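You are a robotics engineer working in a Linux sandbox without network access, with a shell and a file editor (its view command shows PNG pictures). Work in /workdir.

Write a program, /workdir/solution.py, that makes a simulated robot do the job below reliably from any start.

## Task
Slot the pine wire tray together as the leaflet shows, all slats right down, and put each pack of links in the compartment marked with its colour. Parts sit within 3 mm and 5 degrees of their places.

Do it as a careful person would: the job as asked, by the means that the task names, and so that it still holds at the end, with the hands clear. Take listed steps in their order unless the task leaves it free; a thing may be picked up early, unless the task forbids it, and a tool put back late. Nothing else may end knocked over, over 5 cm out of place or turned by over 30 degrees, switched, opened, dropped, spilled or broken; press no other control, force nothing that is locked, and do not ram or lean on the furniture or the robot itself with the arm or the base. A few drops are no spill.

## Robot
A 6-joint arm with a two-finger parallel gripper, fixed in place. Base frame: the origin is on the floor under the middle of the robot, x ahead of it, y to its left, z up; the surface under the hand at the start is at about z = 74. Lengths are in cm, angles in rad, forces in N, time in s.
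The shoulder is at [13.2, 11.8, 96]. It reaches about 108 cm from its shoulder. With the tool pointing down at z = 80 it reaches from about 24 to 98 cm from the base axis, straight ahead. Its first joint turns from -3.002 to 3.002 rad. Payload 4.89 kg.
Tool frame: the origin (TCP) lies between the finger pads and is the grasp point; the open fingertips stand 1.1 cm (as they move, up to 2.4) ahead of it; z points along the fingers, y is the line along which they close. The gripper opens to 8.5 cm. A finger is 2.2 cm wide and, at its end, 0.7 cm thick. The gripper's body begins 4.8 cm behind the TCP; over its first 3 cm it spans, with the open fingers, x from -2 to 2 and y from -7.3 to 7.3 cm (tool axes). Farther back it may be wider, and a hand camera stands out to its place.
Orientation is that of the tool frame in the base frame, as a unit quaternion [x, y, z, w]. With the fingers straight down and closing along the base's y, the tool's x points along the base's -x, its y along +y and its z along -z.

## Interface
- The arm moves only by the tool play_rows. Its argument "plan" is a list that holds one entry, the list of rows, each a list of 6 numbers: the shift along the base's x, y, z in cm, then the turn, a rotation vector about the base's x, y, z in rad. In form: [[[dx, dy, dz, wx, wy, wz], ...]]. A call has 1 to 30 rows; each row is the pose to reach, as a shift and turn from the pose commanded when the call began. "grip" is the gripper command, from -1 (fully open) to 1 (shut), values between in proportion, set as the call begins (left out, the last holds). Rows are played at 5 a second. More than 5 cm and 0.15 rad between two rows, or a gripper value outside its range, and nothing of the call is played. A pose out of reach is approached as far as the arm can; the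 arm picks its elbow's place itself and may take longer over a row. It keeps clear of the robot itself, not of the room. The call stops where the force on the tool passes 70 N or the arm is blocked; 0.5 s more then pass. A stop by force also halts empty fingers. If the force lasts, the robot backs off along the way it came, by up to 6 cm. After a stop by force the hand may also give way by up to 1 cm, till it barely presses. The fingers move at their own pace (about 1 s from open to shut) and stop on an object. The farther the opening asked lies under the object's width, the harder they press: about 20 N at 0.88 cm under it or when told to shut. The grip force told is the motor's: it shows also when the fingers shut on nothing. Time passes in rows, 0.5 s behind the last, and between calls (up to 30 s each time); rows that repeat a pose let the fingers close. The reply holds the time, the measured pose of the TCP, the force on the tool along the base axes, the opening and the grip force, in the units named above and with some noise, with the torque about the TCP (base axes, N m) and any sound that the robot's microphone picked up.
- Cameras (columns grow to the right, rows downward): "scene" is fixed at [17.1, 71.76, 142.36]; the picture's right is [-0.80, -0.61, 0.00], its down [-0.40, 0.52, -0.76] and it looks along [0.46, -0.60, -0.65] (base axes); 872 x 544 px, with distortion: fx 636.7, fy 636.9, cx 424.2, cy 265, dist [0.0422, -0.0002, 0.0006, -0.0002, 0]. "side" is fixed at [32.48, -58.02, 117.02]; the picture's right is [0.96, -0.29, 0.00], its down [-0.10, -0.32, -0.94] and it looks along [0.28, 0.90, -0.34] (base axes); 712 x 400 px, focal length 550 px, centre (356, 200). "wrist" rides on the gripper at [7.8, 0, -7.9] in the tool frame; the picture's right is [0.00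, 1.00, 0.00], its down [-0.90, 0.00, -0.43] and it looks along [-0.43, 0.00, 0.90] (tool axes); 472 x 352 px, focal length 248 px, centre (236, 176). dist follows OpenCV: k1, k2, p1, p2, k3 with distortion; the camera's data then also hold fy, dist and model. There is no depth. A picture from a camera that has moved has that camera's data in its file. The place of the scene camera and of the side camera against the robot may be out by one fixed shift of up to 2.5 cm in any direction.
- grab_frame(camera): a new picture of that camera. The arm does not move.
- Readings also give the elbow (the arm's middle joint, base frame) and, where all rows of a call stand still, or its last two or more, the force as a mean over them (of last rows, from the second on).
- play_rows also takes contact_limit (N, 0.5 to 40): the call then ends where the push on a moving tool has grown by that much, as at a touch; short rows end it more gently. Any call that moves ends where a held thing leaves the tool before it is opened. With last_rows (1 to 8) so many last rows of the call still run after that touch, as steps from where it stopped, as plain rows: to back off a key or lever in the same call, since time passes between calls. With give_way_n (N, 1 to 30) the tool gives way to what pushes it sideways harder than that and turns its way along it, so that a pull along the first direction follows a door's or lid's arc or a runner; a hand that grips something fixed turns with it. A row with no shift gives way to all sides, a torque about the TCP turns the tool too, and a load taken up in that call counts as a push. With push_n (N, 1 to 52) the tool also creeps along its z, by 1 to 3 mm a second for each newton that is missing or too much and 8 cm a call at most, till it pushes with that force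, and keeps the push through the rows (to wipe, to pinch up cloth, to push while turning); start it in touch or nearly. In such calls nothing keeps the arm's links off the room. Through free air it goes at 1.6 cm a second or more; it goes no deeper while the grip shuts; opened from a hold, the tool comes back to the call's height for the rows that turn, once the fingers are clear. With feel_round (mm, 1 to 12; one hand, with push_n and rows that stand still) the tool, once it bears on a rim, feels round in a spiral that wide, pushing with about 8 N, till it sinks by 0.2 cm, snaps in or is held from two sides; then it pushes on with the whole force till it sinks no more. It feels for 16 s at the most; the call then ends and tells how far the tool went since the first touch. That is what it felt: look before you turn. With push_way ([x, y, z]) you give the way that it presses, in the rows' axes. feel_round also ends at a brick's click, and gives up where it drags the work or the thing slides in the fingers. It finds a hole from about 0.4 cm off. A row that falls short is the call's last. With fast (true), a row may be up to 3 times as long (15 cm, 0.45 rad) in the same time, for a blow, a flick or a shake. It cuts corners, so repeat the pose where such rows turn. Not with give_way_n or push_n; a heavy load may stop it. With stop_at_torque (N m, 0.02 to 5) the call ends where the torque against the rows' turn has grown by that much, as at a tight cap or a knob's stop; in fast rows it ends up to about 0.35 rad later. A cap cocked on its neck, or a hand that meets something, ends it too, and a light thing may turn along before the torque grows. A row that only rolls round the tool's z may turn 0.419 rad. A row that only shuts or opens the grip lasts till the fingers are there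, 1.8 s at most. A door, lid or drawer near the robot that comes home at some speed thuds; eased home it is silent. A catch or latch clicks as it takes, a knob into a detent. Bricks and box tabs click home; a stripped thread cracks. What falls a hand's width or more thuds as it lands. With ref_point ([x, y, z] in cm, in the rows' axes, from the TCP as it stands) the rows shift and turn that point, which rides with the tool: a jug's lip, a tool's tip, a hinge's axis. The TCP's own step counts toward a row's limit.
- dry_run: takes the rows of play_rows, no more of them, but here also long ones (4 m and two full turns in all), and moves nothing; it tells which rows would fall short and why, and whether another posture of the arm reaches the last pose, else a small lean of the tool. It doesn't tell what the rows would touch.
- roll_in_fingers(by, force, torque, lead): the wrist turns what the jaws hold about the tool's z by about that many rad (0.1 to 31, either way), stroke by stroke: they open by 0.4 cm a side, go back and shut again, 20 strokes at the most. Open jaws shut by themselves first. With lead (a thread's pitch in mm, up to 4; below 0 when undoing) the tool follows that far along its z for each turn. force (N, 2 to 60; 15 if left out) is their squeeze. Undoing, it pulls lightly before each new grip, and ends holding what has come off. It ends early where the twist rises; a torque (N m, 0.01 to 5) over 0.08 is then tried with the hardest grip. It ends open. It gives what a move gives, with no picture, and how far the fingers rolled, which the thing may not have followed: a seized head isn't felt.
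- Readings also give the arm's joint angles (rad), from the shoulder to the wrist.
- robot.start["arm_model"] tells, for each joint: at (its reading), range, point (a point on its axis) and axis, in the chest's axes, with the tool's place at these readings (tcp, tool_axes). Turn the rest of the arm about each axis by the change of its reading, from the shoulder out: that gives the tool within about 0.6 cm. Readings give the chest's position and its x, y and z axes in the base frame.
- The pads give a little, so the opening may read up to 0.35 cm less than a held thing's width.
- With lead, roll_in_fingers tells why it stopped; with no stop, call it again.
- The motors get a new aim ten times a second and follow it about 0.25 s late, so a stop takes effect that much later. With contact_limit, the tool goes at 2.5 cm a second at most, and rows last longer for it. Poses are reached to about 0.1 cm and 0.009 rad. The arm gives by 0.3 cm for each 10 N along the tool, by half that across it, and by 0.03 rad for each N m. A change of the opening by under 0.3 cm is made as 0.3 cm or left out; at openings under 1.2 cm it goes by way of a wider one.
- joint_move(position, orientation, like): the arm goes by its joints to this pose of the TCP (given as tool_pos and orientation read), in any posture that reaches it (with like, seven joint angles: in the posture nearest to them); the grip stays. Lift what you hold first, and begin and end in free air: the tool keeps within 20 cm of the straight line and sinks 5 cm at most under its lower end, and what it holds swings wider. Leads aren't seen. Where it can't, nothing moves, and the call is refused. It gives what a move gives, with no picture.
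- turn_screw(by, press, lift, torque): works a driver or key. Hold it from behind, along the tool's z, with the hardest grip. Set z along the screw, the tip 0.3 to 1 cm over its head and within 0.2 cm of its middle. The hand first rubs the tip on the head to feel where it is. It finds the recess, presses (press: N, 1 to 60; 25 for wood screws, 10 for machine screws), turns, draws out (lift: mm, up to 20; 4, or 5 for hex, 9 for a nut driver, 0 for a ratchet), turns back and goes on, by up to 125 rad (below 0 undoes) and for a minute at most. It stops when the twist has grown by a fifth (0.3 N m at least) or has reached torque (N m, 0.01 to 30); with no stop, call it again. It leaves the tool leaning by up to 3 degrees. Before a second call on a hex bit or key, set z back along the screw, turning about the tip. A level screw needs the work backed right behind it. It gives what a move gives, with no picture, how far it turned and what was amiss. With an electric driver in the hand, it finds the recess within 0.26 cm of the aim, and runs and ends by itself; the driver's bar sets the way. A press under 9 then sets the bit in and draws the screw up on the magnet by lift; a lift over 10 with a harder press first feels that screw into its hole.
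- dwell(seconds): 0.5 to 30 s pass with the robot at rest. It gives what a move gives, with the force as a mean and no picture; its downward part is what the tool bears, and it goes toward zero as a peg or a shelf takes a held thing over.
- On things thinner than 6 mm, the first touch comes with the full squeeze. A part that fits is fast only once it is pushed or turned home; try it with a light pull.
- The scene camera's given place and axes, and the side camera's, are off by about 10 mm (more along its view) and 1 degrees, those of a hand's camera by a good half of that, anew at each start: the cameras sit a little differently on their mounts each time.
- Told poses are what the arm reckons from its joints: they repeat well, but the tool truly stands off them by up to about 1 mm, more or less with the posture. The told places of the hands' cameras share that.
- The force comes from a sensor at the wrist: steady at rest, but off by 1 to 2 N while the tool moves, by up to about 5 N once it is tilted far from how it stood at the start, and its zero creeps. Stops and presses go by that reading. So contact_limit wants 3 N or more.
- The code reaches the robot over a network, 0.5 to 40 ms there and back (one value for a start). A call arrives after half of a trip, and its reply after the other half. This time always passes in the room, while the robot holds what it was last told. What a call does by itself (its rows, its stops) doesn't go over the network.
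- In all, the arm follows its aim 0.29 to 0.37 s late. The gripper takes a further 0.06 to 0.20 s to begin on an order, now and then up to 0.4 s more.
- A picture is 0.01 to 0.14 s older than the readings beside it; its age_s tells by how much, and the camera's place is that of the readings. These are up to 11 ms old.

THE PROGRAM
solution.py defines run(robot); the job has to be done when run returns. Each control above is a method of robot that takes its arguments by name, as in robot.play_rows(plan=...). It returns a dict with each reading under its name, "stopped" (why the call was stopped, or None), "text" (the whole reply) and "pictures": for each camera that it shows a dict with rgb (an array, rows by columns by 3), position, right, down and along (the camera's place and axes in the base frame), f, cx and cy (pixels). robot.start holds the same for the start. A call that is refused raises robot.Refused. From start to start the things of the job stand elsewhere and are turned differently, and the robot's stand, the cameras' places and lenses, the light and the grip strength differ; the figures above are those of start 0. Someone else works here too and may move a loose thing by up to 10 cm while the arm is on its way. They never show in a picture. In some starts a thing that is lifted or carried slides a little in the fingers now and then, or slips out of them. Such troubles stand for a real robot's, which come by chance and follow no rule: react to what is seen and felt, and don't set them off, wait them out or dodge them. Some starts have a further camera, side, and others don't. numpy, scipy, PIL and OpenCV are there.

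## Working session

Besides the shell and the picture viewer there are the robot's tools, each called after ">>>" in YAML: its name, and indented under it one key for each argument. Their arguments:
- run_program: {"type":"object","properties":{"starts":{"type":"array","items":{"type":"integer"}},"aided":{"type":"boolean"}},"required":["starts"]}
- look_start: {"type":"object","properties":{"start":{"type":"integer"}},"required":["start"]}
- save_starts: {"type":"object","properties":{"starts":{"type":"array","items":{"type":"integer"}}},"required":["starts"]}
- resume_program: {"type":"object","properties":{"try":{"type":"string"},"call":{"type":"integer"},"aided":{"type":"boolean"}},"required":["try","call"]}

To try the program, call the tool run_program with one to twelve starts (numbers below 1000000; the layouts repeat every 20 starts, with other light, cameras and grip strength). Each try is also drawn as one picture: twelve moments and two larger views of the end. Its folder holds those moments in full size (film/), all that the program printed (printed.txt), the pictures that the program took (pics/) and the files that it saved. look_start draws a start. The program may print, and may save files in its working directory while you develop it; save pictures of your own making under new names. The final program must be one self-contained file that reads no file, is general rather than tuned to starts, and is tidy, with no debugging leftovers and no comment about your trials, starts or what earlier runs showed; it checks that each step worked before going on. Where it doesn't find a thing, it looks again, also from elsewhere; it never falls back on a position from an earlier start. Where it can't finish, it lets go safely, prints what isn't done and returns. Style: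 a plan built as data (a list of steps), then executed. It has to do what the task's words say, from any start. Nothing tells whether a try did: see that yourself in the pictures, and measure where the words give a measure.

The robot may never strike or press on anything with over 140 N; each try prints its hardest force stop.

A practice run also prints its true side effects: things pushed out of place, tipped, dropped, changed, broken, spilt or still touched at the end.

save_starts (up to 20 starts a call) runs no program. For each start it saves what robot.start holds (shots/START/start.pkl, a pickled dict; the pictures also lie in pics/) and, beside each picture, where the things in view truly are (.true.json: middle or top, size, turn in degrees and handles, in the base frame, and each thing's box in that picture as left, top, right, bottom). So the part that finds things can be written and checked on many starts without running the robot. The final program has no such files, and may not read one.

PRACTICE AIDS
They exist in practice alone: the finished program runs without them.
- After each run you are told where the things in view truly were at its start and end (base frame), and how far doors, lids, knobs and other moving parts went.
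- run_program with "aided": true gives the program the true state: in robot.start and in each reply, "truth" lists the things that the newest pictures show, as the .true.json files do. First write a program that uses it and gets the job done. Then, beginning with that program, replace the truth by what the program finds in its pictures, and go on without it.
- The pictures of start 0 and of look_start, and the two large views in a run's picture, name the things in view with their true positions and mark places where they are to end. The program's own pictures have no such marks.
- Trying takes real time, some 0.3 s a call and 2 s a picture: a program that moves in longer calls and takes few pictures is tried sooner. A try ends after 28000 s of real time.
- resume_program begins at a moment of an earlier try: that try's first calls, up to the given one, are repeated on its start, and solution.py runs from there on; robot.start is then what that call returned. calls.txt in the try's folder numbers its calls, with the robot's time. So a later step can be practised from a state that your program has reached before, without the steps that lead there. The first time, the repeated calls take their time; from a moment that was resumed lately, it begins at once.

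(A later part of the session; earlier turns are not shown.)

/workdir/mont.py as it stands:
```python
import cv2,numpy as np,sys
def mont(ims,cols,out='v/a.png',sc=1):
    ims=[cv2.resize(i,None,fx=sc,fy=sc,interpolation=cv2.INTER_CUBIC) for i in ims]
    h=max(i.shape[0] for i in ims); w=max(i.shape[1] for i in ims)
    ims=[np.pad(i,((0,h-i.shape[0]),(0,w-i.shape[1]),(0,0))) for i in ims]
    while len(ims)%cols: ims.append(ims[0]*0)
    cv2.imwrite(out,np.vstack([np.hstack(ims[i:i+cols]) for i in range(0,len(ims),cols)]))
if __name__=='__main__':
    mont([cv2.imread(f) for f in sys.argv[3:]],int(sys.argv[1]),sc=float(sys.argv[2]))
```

```bash
cd /workdir && cat src/c_view.py src/d_find.py; cat src/z_devtail.py
```

```text
# --------------------------------------------------------------------------------- pictures

FLAT = (0.5, 0.5, 0, 0.03, 0, 0)        # slack of a thing that can only slide on a level top


class View:
    """A picture with its camera.  mount corrects the told camera pose; blockers hide things."""

    def __init__(self, picture, mount=np.eye(4), gains=1.0, blockers=()):
        self.rgb = np.asarray(picture['rgb'], np.float32)
        self.focal = np.array([picture['f'], picture.get('fy', picture['f'])])
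        self.centre = np.array([picture['cx'], picture['cy']]) - 0.5
        self.bulge = picture.get('dist', [0.0])[0]
        self.told = pose(*picture['position'])
        axes = np.transpose([picture['right'], picture['down'], picture['along']])
        self.told[:3, :3] = Rotation.from_matrix(axes).as_matrix()
        self.camera = self.told @ mount
        self.gains = np.float32(gains)
        self.blockers = list(blockers)

    @cached_property
    def pale(self):
        """High on pine and white, low on the mat and on strong colours."""
        return self.rgb.min(2)

    @cached_property
    def hsv(self):
        return cv2.split(cv2.cvtColor(cv2.GaussianBlur(self.rgb * self.gains, (0, 0), 0.8), cv2.COLOR_RGB2HSV))

    def project(self, points, camera=None):
        local = carried(inv(self.camera if camera is None else camera), points)
        flat = local[..., :2] / np.maximum(local[..., 2:], 1e-3)
        flat *= 1 + self.bulge * np.minimum((flat ** 2).sum(-1, keepdims=True), 1)
        return flat * self.focal + self.centre

    def on_level(self, z):
        """The point at a height that each pixel shows (for a lens without distortion)."""
        pixels = np.stack(np.meshgrid(*map(np.arange, self.rgb.shape[1::-1])), -1)
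        rays = np.dstack([(pixels - self.centre) / self.focal, np.ones(pixels.shape[:2])]) @ self.camera[:3, :3].T
        return self.camera[:3, 3] + rays * (z - self.camera[2, 3]) / np.minimum(rays[..., 2:], -0.01)

    def sees(self, points, solids=()):
        pixels = self.project(points)
        seen = ((pixels > 3) & (pixels < np.array(self.rgb.shape[1::-1]) - 4)).all(-1)
        for solid in self.blockers + list(solids):
            seen[seen] = ~solid.hides(self.camera[:3, 3], points[seen])
        return seen

    def read(self, image, points):
        """The values of an image of this view where the points show."""
        pixels = self.project(points)
        return map_coordinates(image, [pixels[..., 1], pixels[..., 0]], float, order=1, mode='nearest')

    def match(self, edges, where, reach, solids):
        """Look within reach pixels for a model's edges: model points, pixels, normals, count."""
        edges = edges[self.sees(carried(where, edges[:, 0]), solids)]
        points, outward = edges[:, 0], edges[:, 1]
        pixels = self.project(carried(where, points))
        along = self.project(carried(where, points + 0.01 * np.cross(outward, (0, 0, 1)))) - pixels
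        normals = unit(along[:, ::-1] * (1, -1))
        steps = np.arange(-reach - 1, reach + 1.01, 0.25)
        line = pixels[:, None] + steps[:, None] * normals[:, None]
        values = map_coordinates(self.pale, [line[..., 1], line[..., 0]], order=3, mode='nearest')
        fall = -4 * gaussian_filter1d(values ** 3, 2.5, axis=1, order=1, mode='nearest')
        before, here, after = fall[:, :-2], fall[:, 1:-1], fall[:, 2:]
        contrast = here / (3 * np.maximum(values[:, 1:-1], 20) ** 2)
        peaks = np.where((here >= before) & (here > after) & (contrast > 3), here, 0)
        best = np.arange(len(points)), peaks.argmax(1)
        shift = steps[1:-1][best[1]] + 0.125 * ((before - after) / (before - 2 * here + after - 1e-9))[best]
        found = peaks[best] > 0
        return Match(self, points[found], (pixels + shift[:, None] * normals)[found], normals[found], len(points))


class Match(namedtuple('Match', 'view points pixels normals sought')):
    """Model points and the places across their edges at which a view shows them."""

    def misses(self, where, camera=None):
        return ((self.view.project(carried(where, self.points), camera) - self.pixels) * self.normals).sum(1)


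def outline(x_low, x_high, width, z, gap=0.5):
    """Edge samples (point, direction from light to dark) round a light, level rectangle."""
    edges = [((x, side * width / 2, z), (0, side, 0))
             for side in (-1, 1) for x in spread(x_low + 0.2, x_high - 0.2, gap)]
    edges += [((x, y, z), (side, 0, 0)) for side, x in ((-1, x_low), (1, x_high))
              for y in spread(0.15 - width / 2, width / 2 - 0.15, min(gap, width / 8))]
    return np.array(edges)


def plate_edges():
    rays = [np.array([np.cos(a), np.sin(a), 0]) for a in np.arange(0, 360, 12) * DEG]
    dots = [(np.r_[dot, 0] + DOT_RADIUS * ray, -ray) for dot in DOTS for ray in rays]
    return np.concatenate([outline(-PLATE[0] / 2, PLATE[0] / 2, PLATE[1], 0), dots])


def slat_edges(kind):
    """The outline of a slat's top, between its notches."""
    length, thickness, height = kind.size
    cuts = [n + side * NOTCH_MOUTH / 2 for n in kind.notches for side in (-1, 1) if kind.notch_side > 0]
    cuts = [-length / 2] + cuts + [length / 2]
    return np.concatenate([outline(low, high, thickness, height / 2) for low, high in zip(cuts[::2], cuts[1::2])])


def adjust(where, slack, misses, scale):
    """The pose near where with the least misses; slack tells how free each of its coords is."""
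    slack = np.array(slack, float)
    free = np.diag(slack)[slack > 0]
    best = least_squares(lambda d: np.r_[misses(where @ pose(*(d @ free))), scale * d],
                         np.zeros(len(free)), loss='cauchy', f_scale=scale, max_nfev=30)
    return where @ pose(*(best.x @ free))


def fit_edges(views, edges, where, slack, reaches=(6, 3, 2), solids=()):
    """Fit a model to the pictures: its pose, and the share of its visible edges that agree."""
    for reach in reaches:
        matches = [view.match(edges, where, reach, solids) for view in views]
        where = adjust(where, slack, lambda at: np.concatenate([m.misses(at) for m in matches]), reach / 5)
    agreeing = sum((abs(m.misses(where)) < 1).sum() for m in matches)
    return where, agreeing / max(sum(m.sought for m in matches), 20)


def level_grid(middle, radius, per_cm):
    """Points of a level square round a point; x runs along the columns and y along the rows."""
    steps = np.arange(-round(radius * per_cm), round(radius * per_cm) + 1) / per_cm
    return np.stack([*np.meshgrid(steps, steps), np.zeros((len(steps),) * 2)], -1) + middle


def shifted(plan, offset, per_cm):
    """What a plan view holds at an offset (x, y) from each of its points."""
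    shift = np.float32([[1, 0, -offset[0] * per_cm], [0, 1, -offset[1] * per_cm]])
    return cv2.warpAffine(plan, shift, plan.shape[::-1])


# ---------------------------------------------------------------- finding the plate and board

def spot_plate(view, middle, radius):
    """The rough pose of the plate near a point, known by its five dark dots, or None."""
    per_cm = 4
    grid = level_grid(middle, radius + 12, per_cm)
    plan = cv2.GaussianBlur(view.read(view.pale, grid) * view.sees(grid), (0, 0), 1)
    ways = [np.array([np.cos(a), np.sin(a)]) for a in np.arange(30, 360, 60) * DEG]
    pine = np.min([shifted(plan, (DOT_RADIUS + 0.8) * way, per_cm) for way in ways], 0)
    dot = np.max([shifted(plan, (DOT_RADIUS - 0.9) * way, per_cm) for way in ways], 0)
    dotted = cv2.GaussianBlur(np.maximum((pine - dot) / (pine + 20), 0), (0, 0), 2)
    spots = grid[(dotted == cv2.dilate(dotted, np.ones((15, 15)))) & (dotted > 0.12)] @ (1, 1j, 0)
    marks = np.array(DOTS) @ (1, 1j)
    least, found = 1.0, None
    for first, last in product(spots, spots):
        turn = (last - first) / (marks[2] - marks[0])
        centre = first - turn * marks[0]
        miss = np.sort(abs(centre + turn * marks[:, None] - spots).min(1))[4]
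        if abs(abs(turn) - 1) < 0.17 and miss < least:
            eye = view.camera[:3, 3]
            place = eye + ((centre.real, centre.imag, middle[2]) - eye) / abs(turn)
            least, found = miss, pose(*place, np.angle(turn ** 2) / 2)
    return found


def calibrate(views, plate):
    """The camera's true mount and the plate's pose, from its height and views from all round."""
    matches = []
    for view in views:
        own = spot_plate(view, plate[:3, 3], 6)
        own, agreeing = fit_edges([view], plate_edges(), plate if own is None else own,
                                  (2, 2, 2, 0.03, 0.03, 0.03), (20, 12, 6, 3) if own is None else (8, 3))
        if agreeing > 0.6:
            matches.append(view.match(plate_edges(), own, 2, ()))
    if len(matches) < len(views) - 1:
        return None

    def misses(guess):
        mount, where = pose(*guess[:6]), plate @ pose(*guess[6:8], yaw=guess[8])
        return np.concatenate([m.misses(where, m.view.told @ mount) for m in matches])

    guess = np.zeros(9)
    for scale in (3, 0.4):
        guess = least_squares(misses, guess, loss='cauchy', f_scale=scale, x_scale='jac').x
    if np.quantile(abs(misses(guess)), 0.85) > 1:
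        return None
    return pose(*guess[:6]), plate @ pose(*guess[6:8], yaw=guess[8])


def read_dots(view, plate):
    """The place on the plate of the dot of each colour."""
    hue, saturation, value = view.hsv
    likeness = {colour: saturation * np.cos((hue - HUES[colour][0]) * DEG) for colour in HUES if colour != 'band'}
    dots = {}
    for colour, image in {**likeness, 'black': -value, 'white': value}.items():
        dots[colour] = max((dot for dot in DOTS if dot not in dots.values()),
                           key=lambda dot: view.read(image, carried(plate, level_grid((*dot, 0), 1, 2))).mean())
    return dots


def white_balance(view, plate):
    """Gains for red, green and blue that take the cast out of the slate-grey mat by the plate."""
    mat = carried(plate, list(product((-12, -11, 11, 12), spread(-14, 14, 0.3), [-PLATE[2]])))
    gains = (0.96, 1.0, 1.04) / np.median([view.read(channel, mat) for channel in cv2.split(view.rgb)], 1)
    return np.clip(gains / gains[1], 0.8, 1.25)


def plan_view(views, grid, image_of):
    """The mean of what the views show on a level grid; NaN where none of them sees it."""
    weights = [view.sees(grid) / norm(grid - view.camera[:3, 3], axis=-1) ** 2 for view in views]
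    total = sum(weight * view.read(image_of(view), grid) for weight, view in zip(weights, views))
    return np.float32(total / np.where(sum(weights) > 0, sum(weights), np.nan))


def seek_edges(views, edges, near):
    """The rough pose, slid or turned some way from a given one, in which a model's edges show best."""
    per_cm, reach, extent = 4, 12, 17
    bins = np.arange(-extent * per_cm - 0.5, extent * per_cm + 1) / per_cm
    yaws = np.arange(-45, 46, 1) * DEG
    scores = np.zeros((len(yaws), *level_grid(0, reach, per_cm).shape[:2]))
    for z in np.unique(edges[:, 0, 2].round(2)):
        grid = carried(near, level_grid((0, 0, z), reach + extent, per_cm))
        slopes = np.gradient(plan_view(views, grid, lambda view: np.log(view.pale + 20)))[::-1]
        for yaw, score in zip(yaws, scores):
            points, outward = carried(pose(yaw=yaw), edges[abs(edges[:, 0, 2] - z) < 0.01]).swapaxes(0, 1)
            for slope, weights in zip(slopes, outward.T):
                kernel = np.histogram2d(points[:, 1], points[:, 0], bins, weights=weights)[0]
                score -= cv2.matchTemplate(np.nan_to_num(np.tanh(12 * slope)), np.float32(kernel), cv2.TM_CCORR)
    turn, row, column = np.unravel_index(scores.argmax(), scores.shape)
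    return near @ pose(*level_grid(0, reach, per_cm)[row, column], yaws[turn])


def find_board(views, level):
    """The pose of the board's top near a pose on it, known by the thin wooden line round its mat, or None."""
    per_cm, radius = 5, 52
    steps = np.arange(-radius * per_cm, radius * per_cm + 1) / per_cm
    plan = plan_view(views, carried(level, level_grid(0, radius, per_cm)), lambda view: np.log(view.rgb[..., 0] + 20))
    best, found = 0.5, None
    for yaw in np.arange(-15, 15.1, 0.25) * DEG:
        turned = turned_plan(plan, yaw)
        scores, middle = [], []
        for image, size in ((turned, BOARD[0]), (turned.T, BOARD[1])):
            line = image - np.maximum(np.roll(image, 3, 1), np.roll(image, -3, 1))
            share = (line > 0.05).sum(0) / np.clip(np.isfinite(line).sum(0), 100, per_cm * (sum(BOARD[:2]) - size))
            both = np.sqrt(np.interp(steps - size / 2, steps, share, 0, 0) * np.interp(steps + size / 2, steps, share, 0, 0))
            scores.append(both.max())
            middle.append(steps[both.argmax()])
        if np.mean(scores) > best:
            best, found = np.mean(scores), level @ pose(*middle, yaw=yaw)
    return found


# ---------------------------------------------------------------------------- finding slats

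def turned_plan(plan, yaw):
    """A plan view in a frame that is turned by yaw about its middle."""
    middle = (len(plan) - 1) / 2
    turn = cv2.getRotationMatrix2D((middle, middle), yaw / DEG, 1)
    return cv2.warpAffine(plan, turn, plan.shape, borderValue=np.nan)


def light_rectangles(views, middle, radius, length, width, count):
    """Poses of the likeliest light rectangles of a size in the level plane through a point."""
    per_cm = 5
    grid = level_grid(middle, radius, per_cm)
    plan = plan_view(views, grid, lambda view: np.log(view.pale + 20))
    guesses = []
    for yaw in np.arange(-90, 90, 1) * DEG:
        turned = turned_plan(plan, yaw)
        scores = 0
        for offset, window, weight in (((0, width / 2), (length, 0), 0.7), ((length / 2, 0), (0, width), 0.3)):
            offset, window = np.array(offset), [int(w * per_cm) | 1 for w in window]
            fall = np.nan_to_num(shifted(turned, -0.25 * unit(offset), per_cm) - shifted(turned, 0.25 * unit(offset), per_cm))
            scores += weight * np.minimum(*(shifted(cv2.blur(np.tanh(4 * side * fall), window), side * offset, per_cm)
                                            for side in (-1, 1)))
        peaks = (scores == cv2.dilate(scores, np.ones((11, 41)))) & (scores > 0.2)
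        guesses += [(score, pose(*middle, yaw) @ pose(*(place - middle))) for score, place in zip(scores[peaks], grid[peaks])]
    found = []
    for _, guess in sorted(guesses, key=lambda g: -g[0]):
        if len(found) < count and not any(box(other, (length, 3, 1)).distance(guess[:3, 3]) < 0 for other in found):
            found.append(guess)
    return found


def find_standing_slats(views, kind, ground, radius, solids):
    """The poses of the slats of a kind that stand level with a point and near it, the surest first."""
    length, thickness, height = kind.size
    foot = [(along, 0, 0.5 - height / 2) for along in spread(-length / 2, length / 2, 0.5)]
    found = []
    for top in light_rectangles(views, np.add(ground, (0, 0, height)), radius, length, thickness, 14):
        where, agreeing = fit_edges(views, slat_edges(kind), raised(top, -height / 2), FLAT, (3, 2), solids)
        if agreeing > 0.75 and clearance(carried(where, foot), solids) > 0:
            found.append((agreeing, where))
    return [where for _, where in sorted(found, key=lambda fit: -fit[0])]


def stray_pine(view, tray, dots, solids):
    """Per pixel: 1 on pine that no known thing explains, 0 where nothing can be told, below 0 off pine."""
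    hue, saturation, value = view.hsv
    glare = (view.rgb.max(2) > 245) & (saturation < 0.2)
    pine = np.uint8(glare | (abs(hue - 52) < 24) & (saturation < 0.5) & (value * (saturation - 0.03) > 6))
    red, near = view.rgb[..., 0], np.ones((5, 5))
    pine &= cv2.erode(pine, near) | (2 * red > cv2.erode(red, near) + cv2.dilate(red, near))
    floor = carried(inv(tray), view.on_level(tray[2, 3]))[..., :2]
    dotted = np.any([norm(floor - dot, axis=-1) < DOT_RADIUS - 0.25 for dot in dots], 0)
    table = view.on_level(tray[2, 3] - 3)
    plain = view.sees(table, [solid.grown(0.25) for solid in solids[1:]])
    plain &= dotted | view.sees(table, [solids[0].grown(0.25)])
    return np.float32(np.where(pine, plain, -1.5) * view.sees(table))


class SlatSearch:
    """Seeks the pose, any way up, in which a slat covers the most stray pine in some views."""

    def __init__(self, kind, views, evidence, solids, region):
        self.views, self.evidence, self.region = views, evidence, region
        self.solids = [solid for solid in solids if region.distance(solid.pose[:3, 3]) < norm(solid.halves)]
        self.chance = np.random.default_rng(0)
        self.size = np.array(kind.size)
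        body = (Halton(3, scramble=False).random(1500) - 0.5) * self.size
        notched = abs(body[:, :1] - kind.notches).min(1) < SLAT_THICKNESS / 2
        self.body = body[~(notched & (body[:, 2] * kind.notch_side > 0))]

    def cover(self, guesses, blur):
        """For rows of coords: the area of stray pine that each covers, less for each unlikely feature.

        A slat is unlikely to sink into a solid, to hang high or to lean.
        """
        turns = Rotation.from_euler('ZYX', guesses[:, 3:]).as_matrix()
        points = self.body[:int(60 / blur)] @ turns.transpose(0, 2, 1) + guesses[:, None, :3]
        sunk = np.max([np.maximum(-solid.distance(points[:, :int(16 / blur)]), 0) for solid in self.solids], 0)
        total = -100 * sunk.mean(1) - 5 * sunk.max(1)
        leaning = np.minimum(10 * abs(guesses[:, 5]), 4 * abs(np.cos(guesses[:, 5])))
        total -= 0.2 * (guesses[:, 2] - self.region.pose[2, 3]) + np.minimum(leaning, 1.5)
        for view, image in zip(self.views, self.evidence):
            image = np.pad(cv2.GaussianBlur(image, (0, 0), 7 * blur)[1:-1, 1:-1], 1)
            facing = abs(unit(view.camera[:3, 3] - guesses[:, None, :3]) @ turns)[:, 0]
            total += facing @ (self.size.prod() / self.size) * view.read(image, points).mean(1) / len(self.views)
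        return total - 20 * np.maximum(self.region.distance(guesses[:, :3]), 0)

    def improve(self, guesses, first_blur):
        """Keep the best guesses and vary them, ever more finely; the best cover and its pose."""
        for blur in np.geomspace(first_blur, 0.07, 14):
            scores = self.cover(guesses, blur)
            best = guesses[np.argsort(-scores)[:int(100 * blur)]]
            changes = self.chance.normal(size=(int(1200 * blur), 6)) * blur * (1, 1, 1, 0.08, 0.08, 0.3)
            changes[::2, 5] = 0
            guesses = np.r_[best, self.chance.choice(best, len(changes)) + changes]
        return scores.max(), pose(*best[0])

    def best(self):
        """The best pose within the region, or None if no slat shows there."""
        halves = self.region.halves
        spots = carried(self.region.pose, self.chance.uniform(-halves, halves, (int(50 * halves.prod()), 3)))
        support = sum(view.read(image, spots) for view, image in zip(self.views, self.evidence))
        spots = spots[np.argsort(-support)[:900]]
        found = []
        for roll in np.array([0, 0, 45, 90, -45, -90]) * DEG:
            yaw, along = self.chance.uniform(-0.5, 0.5, (2, 3000)) * [[np.pi], [self.size[0]]]
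            x, y, z = self.chance.choice(spots, 3000).T
            guesses = np.broadcast_arrays(x + along * np.cos(yaw), y + along * np.sin(yaw), z, yaw, 0, roll)
            found.append(self.improve(np.transpose(guesses), 0.7))
        where = max(found, key=lambda result: result[0])[1]
        ways_up = [way for way in (where, where @ pose(roll=np.pi)) if way[2, 2] > -0.8]
        cover, where = max((self.improve(coords(way)[None], 0.2) for way in ways_up), key=lambda result: result[0])
        return where if cover > 2 else None




# ======================= development logging only
import pickle as _pk, time as _time, traceback as _tb, sys as _sys
_LOG=[]; _S={'tag':'','last':None,'truth':None,'job':None}
def _p(*a):
    with open('out.txt','a') as f: print(*a,file=f)
def _f(x):
    if isinstance(x,np.ndarray) and x.shape==(4,4):
        c=coords(x); c[3:]/=DEG; return '<'+' '.join(f'{v:.2f}' for v in c[:3])+'|'+' '.join(f'{v:.1f}' for v in c[3:])+'>'
    if isinstance(x,SlatKind): return x.name
    if isinstance(x,(float,np.floating)): return f'{x:.2f}'
    if isinstance(x,(tuple,list)): return '('+' '.join(map(_f,x))+')' if len(x)<9 else '(..)'
    if isinstance(x,dict): return '{'+' '.join(f'{k}:{_f(v)}' for k,v in x.items())+'}'
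    if isinstance(x,(str,int,bool,np.bool_)) or x is None: return str(x)
    return '_'
class _Robot:
    def __init__(s,r): s.r=r; s.start=r.start; s.Refused=r.Refused; _S['last']=r.start; s.n=0
    def __getattr__(s,k): return getattr(s.r,k)
    def play_rows(s,**k):
        o=s.r.play_rows(**k); _S['last']=o; s.n+=1
        _p(f"      #{s.n} t={o['t']} {_f(hand_pose(o))} F{o['contact_force']} M{o['moment']} w{o['grip_width']}",{a[:4]:round(b,2) for a,b in k.items() if a not in ('plan','push_way')},('STOP '+o['stopped'][16:45] if o['stopped'] else ''),*[l for l in o['text'].split('\n') if 'sound' in l or 'hear' in l])
        return o
    def grab_frame(s,camera):
        o=s.r.grab_frame(camera=camera); s.n+=1
        _LOG.append(dict(o,tool=_S['last'],tag=_S['tag'],n=s.n)); _S['truth']=o.get('truth')
        t=''
        if o.get('truth'):
            H=hand_pose(_S['last']); c=[t for t in o['truth'] if 'slat' in t['name'] or 'pack' in t['name']]
            if c:
                c=min(c,key=lambda t:norm(t['centre']-H[:3,3])); t=f"TRUTH {c['name']} {c['centre']} yaw {c['yaw']} tilt {c['tilt']} inhand {carried(inv(H),c['centre']).round(2)}"
        _p(f'      #{s.n} pic {len(_LOG)-1} {camera}',t)
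        return {k:v for k,v in o.items() if k!='truth'}
def _wrap(fn,name,tag=False,args=True):
    def g(*a,**k):
        if tag: _S['tag']=name; _p('>>',name,*[_f(x) for x in a[1:]])
        try: r=fn(*a,**k)
        except Setback as e:
            if tag: _p('!!',name,e)
            raise
        if (r is not None or not tag) and not (name=='fit_edges' and _S['tag']=='survey' and r[1]<.7) and not (name=='fit_pack' and _S['tag'] in ('survey','find_stray')): _p('   =',name,*([_f(x) for x in a if isinstance(x,str)]),_f(r))
        if name=='survey': _p('   standing',[_f(s[1]) for s in a[0].standing],'\n   strays',[_f(s) for s in a[0].strays],'\n   packs',_f(a[0].packs))
        return r
    return g
for _n in ('spot_plate','calibrate','find_board','fit_edges','fit_pack','white_balance','read_dots'): globals()[_n]=_wrap(globals()[_n],_n)
for _c,_skip in ((Handler,('strain','check_hold','recover')),(Job,('pack_seat','scoop_hands')),(Bench,('missing','floor_height','strike_off','lies_across_tray','colour_at','tray_edges','woodwork','over_tray','rest_height','note_pack','measure_pack','ground','tray_solids','things','rise','travel','snap','look','look_round','note_slats','note_packs','look_at','wide_views','overview','track_tray'))):
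    for _n,_v in list(vars(_c).items()):
        if callable(_v) and _n[0]!='_' and _n not in _skip: setattr(_c,_n,_wrap(_v,_n,True))
_run=run
import builtins as _bi
_MSG=[]
def print(*a,**k):
    if 'file' in k: return _bi.print(*a,**k)
    s=' '.join(map(str,a)); _p('PRINT',s)
    s=s.replace('put its pack in the ','').replace(' compartment','').replace('slot in the ','').replace('a move was cut short (stopped in ','(')
    s=s if s.startswith(('Not done','Trace')) or 'Error' in s else s[:75]
    if s not in _MSG: _MSG.append(s); _bi.print(s)
def run(robot):
    t=_time.time()
    try: _run(_Robot(robot))
    except Exception: print(_tb.format_exc()[-1500:])
    finally:
        _pk.dump(_LOG,open('log.pkl','wb')); print('sim t',_S['last']['t'],'pics',len(_LOG),'real',round(_time.time()-t))
```

```bash
cd /workdir && ls runs/021_start121; cat runs/021_start121/printed.txt | head -40; wc runs/021_start121/out.txt; cat lg.sh ll.py; grep -n "white" runs/021_start121/out.txt | head -50 | cut -c1-220
```

```text
calls.txt
film
film.png
log.pkl
out.txt
pics
printed.txt
solution.py
near middle: (row 4: the held thing left the tool; the commanded pose is no
near middle: (row 2: the force on the tool changed by as much as was asked;
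near middle: the white pack is not where it was
Not done: near middle
sim t 1311.4 pics 186 real 2176
  1370  16809 110652 runs/021_start121/out.txt
#!/bin/bash
# lg.sh RUN PATTERN N [occurrence]
awk -v p="$2" -v k="${4:-1}" '$0~p{c++} c>=k{print}' runs/$1/out.txt | grep -v "'grip': -1.0\|fit_edges\|fit_pack\|>> choose\|>> approach\|>> pick\|>> find_stray\|= find_stray\|>> over_seat\|   packs\|   standing\|>> free_place\|carry_over\|>> locate_stray\|>> close_on\|^!! \|= set_down\|>> set_down" | awk '/ pic /{l=$0; next} l{print l; l=""} {print}' | sed 's/^ *//; s/M\[.*\] w/w/; s/the force on the tool.*//; s/notched slat //; s/wrist TRUTH//' | cut -c1-150 | head -$3
import pickle,sys,cv2,numpy as np
from mont import mont
L=pickle.load(open(sys.argv[1],'rb'))
if len(sys.argv)==2:
    print([(i,o['tag'],list(o['pictures'])[0][:2]) for i,o in enumerate(L)])
else:
    ims=[]
    for i in map(int,sys.argv[4:]):
        im=list(L[i]['pictures'].values())[0]['rgb'][...,::-1].copy(); cv2.putText(im,f"{i} {L[i]['tag']}",(5,340),0,.5,(255,0,255),1); ims.append(im)
    mont(ims,int(sys.argv[2]),sc=float(sys.argv[3]))
38:   = white_balance _
39:   = read_dots {red:(3.80 7.60) yellow:(-3.80 -7.60) green:(-3.80 7.60) blue:(3.80 0.00) black:(3.80 -7.60) white:(-3.80 0.00)}
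67:   packs {red:<57.55 18.47 76.14|0.9 0.0 0.0> yellow:<57.55 13.48 76.14|0.1 0.0 0.0> green:<57.54 8.47 76.14|-0.5 0.0 0.0> blue:<53.17 34.73 76.14|53.9 0.0 0.0> black:<51.38 21.97 75.14|82.7 0.0 0.0> white:<57.53 28.5
526:   = fit_pack white (<57.54 28.40 76.05|-0.5 0.0 0.0> 0.90)
527:   = fit_pack white (<57.51 28.43 76.14|-0.6 0.0 0.0> 0.89)
708:>> take_pack white <-3.80 0.00 1.12|90.0 0.0 0.0>
709:>> locate_pack white
714:   = fit_pack white (<57.54 28.45 75.93|-0.4 0.0 0.0> 0.84)
715:   = fit_pack white (<57.53 28.45 76.14|-0.4 0.0 0.0> 0.84)
716:   = locate_pack white <57.53 28.45 76.14|-0.4 0.0 0.0>
723:   = fit_pack white (<57.49 28.41 76.14|-0.8 0.0 0.0> 0.78)
730:   = take_pack white <-3.80 0.00 1.12|-90.0 0.0 0.0>
747:>> pack_in_place white <-3.80 0.00 1.12|90.0 0.0 0.0>
753:   = fit_pack white (<69.48 21.21 77.54|90.4 0.0 0.0> 0.71)
754:   = pack_in_place white True
836:>> pack_in_place white <-3.80 0.00 1.12|90.0 0.0 0.0>
841:   = fit_pack white (<69.47 21.18 77.54|90.0 0.0 0.0> 0.71)
842:   = pack_in_place white False
844:>> take_pack white <-3.80 0.00 1.12|90.0 0.0 0.0>
845:>> locate_pack white
850:   = fit_pack white (<69.44 21.16 76.82|-90.1 0.0 0.0> 0.76)
851:   = fit_pack white (<69.47 21.21 77.54|-89.6 0.0 0.0> 0.71)
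852:   = locate_pack white <69.47 21.21 77.54|-89.6 0.0 0.0>
859:   = fit_pack white (<69.43 21.25 77.54|-89.0 0.0 0.0> 0.73)
893:   packs {red:<77.12 28.55 77.54|-90.0 0.0 0.0> blue:<77.06 20.95 77.54|-90.0 0.0 0.0> black:<77.08 13.34 77.54|89.4 0.0 0.0> green:<69.46 28.71 77.54|-90.2 0.0 0.0> yellow:<69.38 13.51 77.54|-90.0 0.0 0.0> white:<69
895:>> pack_in_place white <-3.80 0.00 1.12|90.0 0.0 0.0>
900:   = fit_pack white (<69.58 21.23 77.54|90.1 0.0 0.0> 0.77)
901:   = pack_in_place white False
903:>> take_pack white <-3.80 0.00 1.12|90.0 0.0 0.0>
904:>> locate_pack white
909:   = fit_pack white (<69.50 21.17 76.80|-89.8 0.0 0.0> 0.76)
910:   = fit_pack white (<69.54 21.22 77.54|-89.5 0.0 0.0> 0.71)
911:   = locate_pack white <69.54 21.22 77.54|-89.5 0.0 0.0>
918:   = fit_pack white (<69.49 21.30 77.54|-88.9 0.0 0.0> 0.76)
952:   packs {red:<77.14 28.56 77.54|-90.2 0.0 0.0> blue:<77.04 20.97 77.54|-89.5 0.0 0.0> black:<77.03 13.34 77.54|88.3 0.0 0.0> green:<69.41 28.71 77.54|-89.7 0.0 0.0> yellow:<69.50 13.50 77.54|-90.6 0.0 0.0> white:<69
954:>> pack_in_place white <-3.80 0.00 1.12|90.0 0.0 0.0>
959:   = fit_pack white (<69.67 21.26 77.54|91.1 0.0 0.0> 0.71)
960:   = pack_in_place white False
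962:>> take_pack white <-3.80 0.00 1.12|90.0 0.0 0.0>
963:>> locate_pack white
968:   = fit_pack white (<69.59 21.20 76.80|-89.7 0.0 0.0> 0.78)
969:   = fit_pack white (<69.63 21.26 77.54|-89.0 0.0 0.0> 0.73)
970:   = locate_pack white <69.63 21.26 77.54|-89.0 0.0 0.0>
977:   = fit_pack white (<69.56 21.30 77.54|-88.3 0.0 0.0> 0.76)
1073:   packs {red:<77.07 28.57 77.54|-90.1 0.0 0.0> blue:<77.05 20.97 77.54|-90.0 0.0 0.0> black:<76.88 12.96 76.14|-90.0 0.0 0.0> green:<69.51 28.73 77.54|-89.6 0.0 0.0> yellow:<69.42 13.53 77.54|-90.0 0.0 0.0> white:<
1075:>> pack_in_place white <-3.80 0.00 1.12|90.0 0.0 0.0>
1080:   = fit_pack white (<69.73 21.24 77.54|91.3 0.0 0.0> 0.71)
1081:   = pack_in_place white False
1083:>> take_pack white <-3.80 0.00 1.12|90.0 0.0 0.0>
1084:>> locate_pack white
```

```bash
cd /workdir && sed -n 705,760p runs/021_start121/out.txt | cut -c1-170; echo ......; sed -n 836,895p runs/021_start121/out.txt | cut -c1-170
```

```text
   = fit_pack green (<69.45 28.74 77.54|89.7 0.0 0.0> 0.78)
   = pack_in_place green True
>> stock_pack <-3.80 0.00 1.12|90.0 0.0 0.0>
>> take_pack white <-3.80 0.00 1.12|90.0 0.0 0.0>
>> locate_pack white
      #332 t=657.9 <63.53 23.38 88.17|-0.5 -0.1 0.1> F[0.0, -0.8, 1.1] M[0.14, 0.02, 0.0] w8.51 {'grip': -1.0} 
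      #333 pic 58 wrist 
      #334 t=659.6 <63.62 33.47 88.18|-0.5 -0.1 0.1> F[0.0, -1.0, 1.1] M[0.18, 0.01, 0.0] w8.51 {'grip': -1.0} 
      #335 pic 59 wrist 
   = fit_pack white (<57.54 28.45 75.93|-0.4 0.0 0.0> 0.84)
   = fit_pack white (<57.53 28.45 76.14|-0.4 0.0 0.0> 0.84)
   = locate_pack white <57.53 28.45 76.14|-0.4 0.0 0.0>
>> choose_grasp <57.53 28.45 76.14|-0.4 0.0 0.0> (..) <-3.80 0.00 1.12|90.0 0.0 0.0>
   = choose_grasp (0.00 ((5.80 2.60 2.25) <0.00 0.00 2.05|0.0 0.0 0.0> <0.00 0.00 -2.05|0.0 0.0 0.0> 2.60 3.60 <0.00 0.00 1.12|0.0 0.0 0.0> 0) <57.53 28.45 78.19|-0.4 0.0
>> approach (0.00 ((5.80 2.60 2.25) <0.00 0.00 2.05|0.0 0.0 0.0> <0.00 0.00 -2.05|0.0 0.0 0.0> 2.60 3.60 <0.00 0.00 1.12|0.0 0.0 0.0> 0) <57.53 28.45 78.19|-0.4 0.0 0.0> 
      #336 t=661.9 <57.55 28.49 87.46|-0.0 -0.1 0.1> F[-0.2, -0.2, 1.0] M[0.05, 0.0, 0.01] w3.64 {'grip': 0.15} 
      #337 t=663.6 <57.58 28.52 82.71|-0.0 -0.1 0.1> F[-0.7, -0.5, 0.9] M[0.09, -0.09, 0.01] w3.64 {} 
      #338 pic 60 wrist 
   = fit_pack white (<57.49 28.41 76.14|-0.8 0.0 0.0> 0.78)
>> pick (0.00 ((5.80 2.60 2.25) <0.00 0.00 2.05|0.0 0.0 0.0> <0.00 0.00 -2.05|0.0 0.0 0.0> 2.60 3.60 <0.00 0.00 1.12|0.0 0.0 0.0> 0) <57.53 28.45 78.19|-0.4 0.0 0.0> <-3.
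      #339 t=666.1 <57.61 28.50 78.88|-0.0 -0.1 0.1> F[-0.7, -0.4, 1.0] M[0.06, -0.07, 0.03] w3.64 {'cont': 6} 
      #340 t=667.9 <57.64 28.52 78.11|-0.0 -0.1 0.1> F[-1.0, -0.2, 1.0] M[0.05, -0.13, 0.01] w3.64 {'cont': 4} 
>> close_on ((5.80 2.60 2.25) <0.00 0.00 2.05|0.0 0.0 0.0> <0.00 0.00 -1.97|0.0 0.0 0.0> 2.60 3.60 <0.00 0.00 1.12|0.0 0.0 0.0> 0)
      #341 t=670.2 <57.65 28.53 78.12|-0.0 -0.1 0.1> F[-0.9, 0.0, 1.7] M[0.04, -0.12, 0.01] w2.56 {'grip': 1.0} 
      #342 t=671.9 <57.55 28.49 81.11|-0.0 -0.1 0.1> F[-0.8, -0.7, -0.4] M[0.11, -0.1, 0.0] w2.56 {} 
   = take_pack white <-3.80 0.00 1.12|-90.0 0.0 0.0>
>> carry_over <69.39 21.01 77.54|-90.2 0.0 0.0>
      #343 t=673.4 <57.59 28.47 86.41|-0.0 -0.1 0.1> F[-0.4, -0.9, 0.2] M[0.13, -0.04, -0.02] w2.56 {} 
      #344 t=678.4 <63.51 24.81 86.38|-45.2 0.2 0.2> F[-0.8, -0.6, 0.9] M[0.07, -0.09, 0.01] w2.56 {} 
      #345 t=683.5 <69.38 21.02 86.36|-89.8 0.2 0.2> F[-0.3, -0.1, 0.4] M[0.03, -0.02, 0.03] w2.56 {} 
      #346 t=684.6 <69.37 21.04 86.38|-89.8 0.2 0.2> F[-0.5, -0.1, 0.4] M[0.02, -0.04, 0.02] w2.56 {} 
   = carry_over <69.39 21.01 79.51|-90.2 0.0 0.0>
>> over_seat <-3.80 0.00 1.12|-90.0 0.0 0.0>
      #347 pic 61 wrist 
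   = fit_edges (<73.16 21.01 76.41|-0.2 0.0 0.0> 0.81)
   = fit_edges (<73.16 21.01 76.41|-0.2 0.0 0.0> 0.81)
   = over_seat <69.36 21.02 79.51|-90.2 0.0 0.0>
      #348 t=686.0 <69.40 21.04 85.32|-89.8 0.2 0.2> F[-0.5, 0.2, 0.9] M[-0.02, -0.06, 0.01] w2.56 {} 
      #349 t=690.1 <69.45 21.07 79.58|-89.8 0.2 0.3> F[-0.9, -0.6, 1.9] M[0.08, -0.09, 0.01] w2.56 {'cont': 4} STOP 8: the force on the tool chan
>> release 3.05
      #350 t=691.9 <69.43 21.05 79.68|-89.8 0.2 0.5> F[-1.9, -0.7, 3.3] M[0.12, -0.23, 0.01] w3.01 {'grip': 0.28} 
      #351 t=693.6 <69.40 21.06 84.08|-89.8 0.3 0.3> F[-1.2, -0.3, 0.5] M[0.06, -0.16, 0.0] w3.01 {} 
>> pack_in_place white <-3.80 0.00 1.12|90.0 0.0 0.0>
      #352 t=694.9 <69.39 21.02 87.41|-89.8 0.2 0.3> F[0.1, -0.7, 0.7] M[0.11, 0.02, -0.02] w3.01 {} 
      #353 t=696.4 <69.38 14.09 88.55|-89.7 0.4 0.4> F[-0.2, -0.1, 0.6] M[0.02, 0.01, 0.01] w8.51 {'grip': -1.0} 
      #354 pic 62 wrist 
   = fit_edges (<73.16 21.01 76.41|-0.2 0.0 0.0> 0.77)
   = fit_edges (<73.16 21.01 76.41|-0.2 0.0 0.0> 0.77)
   = fit_pack white (<69.48 21.21 77.54|90.4 0.0 0.0> 0.71)
   = pack_in_place white True
>> stock_pack <-3.80 -7.60 1.12|90.0 0.0 0.0>
>> take_pack yellow <-3.80 -7.60 1.12|90.0 0.0 0.0>
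>> locate_pack yellow
      #355 t=700.3 <63.59 8.46 88.16|-0.2 0.1 0.3> F[0.3, -0.3, 0.4] M[0.07, 0.07, 0.0] w8.51 {'grip': -1.0} 
      #356 pic 63 wrist 
      #357 t=702.0 <63.56 18.48 88.06|-0.2 0.1 0.3> F[-0.1, -1.0, 0.0] M[0.15, -0.01, 0.01] w8.51 {'grip': -1.0} 
......
>> pack_in_place white <-3.80 0.00 1.12|90.0 0.0 0.0>
      #386 t=748.4 <69.35 14.03 88.57|-89.8 0.2 0.2> F[-0.8, -0.7, 0.9] M[0.11, -0.09, 0.0] w8.51 {'grip': -1.0} 
      #387 pic 72 wrist 
   = fit_edges (<73.13 20.97 76.41|-0.2 0.0 0.0> 0.78)
   = fit_edges (<73.13 20.97 76.41|-0.2 0.0 0.0> 0.78)
   = fit_pack white (<69.47 21.18 77.54|90.0 0.0 0.0> 0.71)
   = pack_in_place white False
>> stock_pack <-3.80 0.00 1.12|90.0 0.0 0.0>
>> take_pack white <-3.80 0.00 1.12|90.0 0.0 0.0>
>> locate_pack white
      #388 t=750.0 <67.06 15.21 89.49|-89.8 0.2 0.2> F[-0.2, -0.8, 0.7] M[0.13, -0.01, 0.0] w8.51 {'grip': -1.0} 
      #389 pic 73 wrist 
      #390 t=751.5 <71.99 15.23 89.50|-89.8 0.2 0.2> F[-0.5, -0.4, 1.2] M[0.05, -0.06, 0.0] w8.51 {'grip': -1.0} 
      #391 pic 74 wrist 
   = fit_pack white (<69.44 21.16 76.82|-90.1 0.0 0.0> 0.76)
   = fit_pack white (<69.47 21.21 77.54|-89.6 0.0 0.0> 0.71)
   = locate_pack white <69.47 21.21 77.54|-89.6 0.0 0.0>
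>> choose_grasp <69.47 21.21 77.54|-89.6 0.0 0.0> (..) <-3.80 0.00 1.12|90.0 0.0 0.0>
   = choose_grasp (0.34 ((5.80 2.60 2.25) <0.00 0.00 2.05|0.0 0.0 0.0> <0.00 0.00 -2.05|0.0 0.0 0.0> 2.60 3.60 <0.00 0.00 1.12|0.0 0.0 0.0> 0) <69.47 21.21 79.59|-89.6 0.
>> approach (0.34 ((5.80 2.60 2.25) <0.00 0.00 2.05|0.0 0.0 0.0> <0.00 0.00 -2.05|0.0 0.0 0.0> 2.60 3.60 <0.00 0.00 1.12|0.0 0.0 0.0> 0) <69.47 21.21 79.59|-89.6 0.0 0.0>
      #392 t=754.1 <69.53 21.23 87.42|-89.3 0.1 0.2> F[-0.5, -0.8, 0.4] M[0.11, -0.07, 0.01] w3.56 {'grip': 0.15} 
      #393 t=755.6 <69.50 21.26 84.04|-89.3 0.1 0.2> F[-0.3, -0.5, 0.9] M[0.08, -0.03, 0.02] w3.56 {} 
      #394 pic 75 wrist 
   = fit_pack white (<69.43 21.25 77.54|-89.0 0.0 0.0> 0.73)
>> pick (0.34 ((5.80 2.60 2.25) <0.00 0.00 2.05|0.0 0.0 0.0> <0.00 0.00 -2.05|0.0 0.0 0.0> 2.60 3.60 <0.00 0.00 1.12|0.0 0.0 0.0> 0) <69.47 21.21 79.59|-89.6 0.0 0.0> <-3
      #395 t=758.1 <69.50 21.24 80.30|-89.3 0.1 0.2> F[-0.5, -1.0, 1.1] M[0.15, -0.06, 0.02] w3.56 {'cont': 6} 
      #396 t=759.7 <69.53 21.26 79.82|-89.3 0.2 0.3> F[-0.3, -0.4, 1.3] M[0.06, 0.0, 0.02] w3.56 {'cont': 4} STOP : the force on the tool chang
>> close_on ((5.80 2.60 2.25) <0.00 0.00 2.05|0.0 0.0 0.0> <0.00 0.00 -2.28|0.0 0.0 0.0> 2.60 3.60 <0.00 0.00 1.12|0.0 0.0 0.0> 0)
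      #397 t=762.1 <69.52 21.26 79.82|-89.3 0.2 0.3> F[-0.1, -0.8, 0.5] M[0.11, 0.02, 0.02] w2.48 {'grip': 1.0} 
      #398 t=763.4 <69.46 21.24 82.63|-89.4 0.1 0.4> F[-0.7, -0.5, 0.5] M[0.08, -0.09, 0.0] w0.0 {} STOP : the held thing left the too
!! pick a move was cut short (stopped in row 4: the held thing left the tool; the commanded pose is now the measured one)
!! take_pack a move was cut short (stopped in row 4: the held thing left the tool; the commanded pose is now the measured one)
!! stock_pack a move was cut short (stopped in row 4: the held thing left the tool; the commanded pose is now the measured one)
!! check_pack a move was cut short (stopped in row 4: the held thing left the tool; the commanded pose is now the measured one)
PRINT put its pack in the near middle compartment: a move was cut short (stopped in row 4: the held thing left the tool; the commanded pose is now the measured one)
      #399 t=764.8 <69.50 21.26 87.41|-89.4 0.1 0.2> F[0.2, -0.5, 0.6] M[0.07, 0.03, -0.01] w0.0 {} 
>> survey
      #400 t=766.5 <69.48 21.25 94.86|-89.4 0.1 0.2> F[-0.3, -0.5, 0.8] M[0.08, -0.03, 0.0] w0.0 {} 
      #401 t=770.2 <77.16 25.03 100.36|0.0 0.1 0.0> F[0.1, -1.0, 0.8] M[0.13, 0.02, 0.0] w8.51 {'grip': -1.0} 
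      #402 pic 76 wrist 
      #403 t=771.9 <70.14 17.01 100.40|-0.1 0.1 -0.0> F[0.0, -0.4, 1.0] M[0.08, 0.02, 0.01] w8.51 {'grip': -1.0} 
      #404 pic 77 wrist 
      #405 t=774.2 <67.10 -3.00 100.40|-0.1 0.2 -0.0> F[0.0, 0.0, 1.2] M[0.02, 0.04, 0.0] w8.51 {'grip': -1.0} 
      #406 pic 78 wrist 
      #407 t=776.1 <55.19 3.97 100.37|-0.1 0.2 -0.0> F[-0.4, -0.8, 0.5] M[0.14, -0.04, 0.0] w8.51 {'grip': -1.0} 
      #408 pic 79 wrist 
      #409 t=778.2 <55.14 21.03 100.39|-0.1 0.1 -0.0> F[0.4, -0.4, 1.2] M[0.05, 0.06, 0.01] w8.51 {'grip': -1.0} 
      #410 pic 80 wrist 
      #411 t=780.3 <55.15 38.03 100.43|-0.1 0.1 -0.0> F[-0.3, -1.1, 1.3] M[0.18, -0.04, 0.0] w8.51 {'grip': -1.0} 
      #412 pic 81 wrist 
      #413 t=782.2 <67.12 44.99 100.39|-0.1 0.1 -0.0> F[-0.7, -0.6, 1.3] M[0.09, -0.08, 0.01] w8.51 {'grip': -1.0} 
      #414 pic 82 wrist 
   = find_board <69.63 20.96 75.01|-0.2 0.0 0.0>
   = fit_edges (<73.14 20.99 76.41|-0.2 0.0 0.0> 0.92)
   = fit_edges (<73.14 20.99 76.41|-0.2 0.0 0.0> 0.92)
   standing [] 
   strays [] 
   packs {red:<77.12 28.55 77.54|-90.0 0.0 0.0> blue:<77.06 20.95 77.54|-90.0 0.0 0.0> black:<77.08 13.34 77.54|89.4 0.0 0.0> green:<69.46 28.71 77.54|-90.2 0.0 0.0> yell
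>> check_pack <-3.80 0.00 1.12|90.0 0.0 0.0>
>> pack_in_place white <-3.80 0.00 1.12|90.0 0.0 0.0>
```

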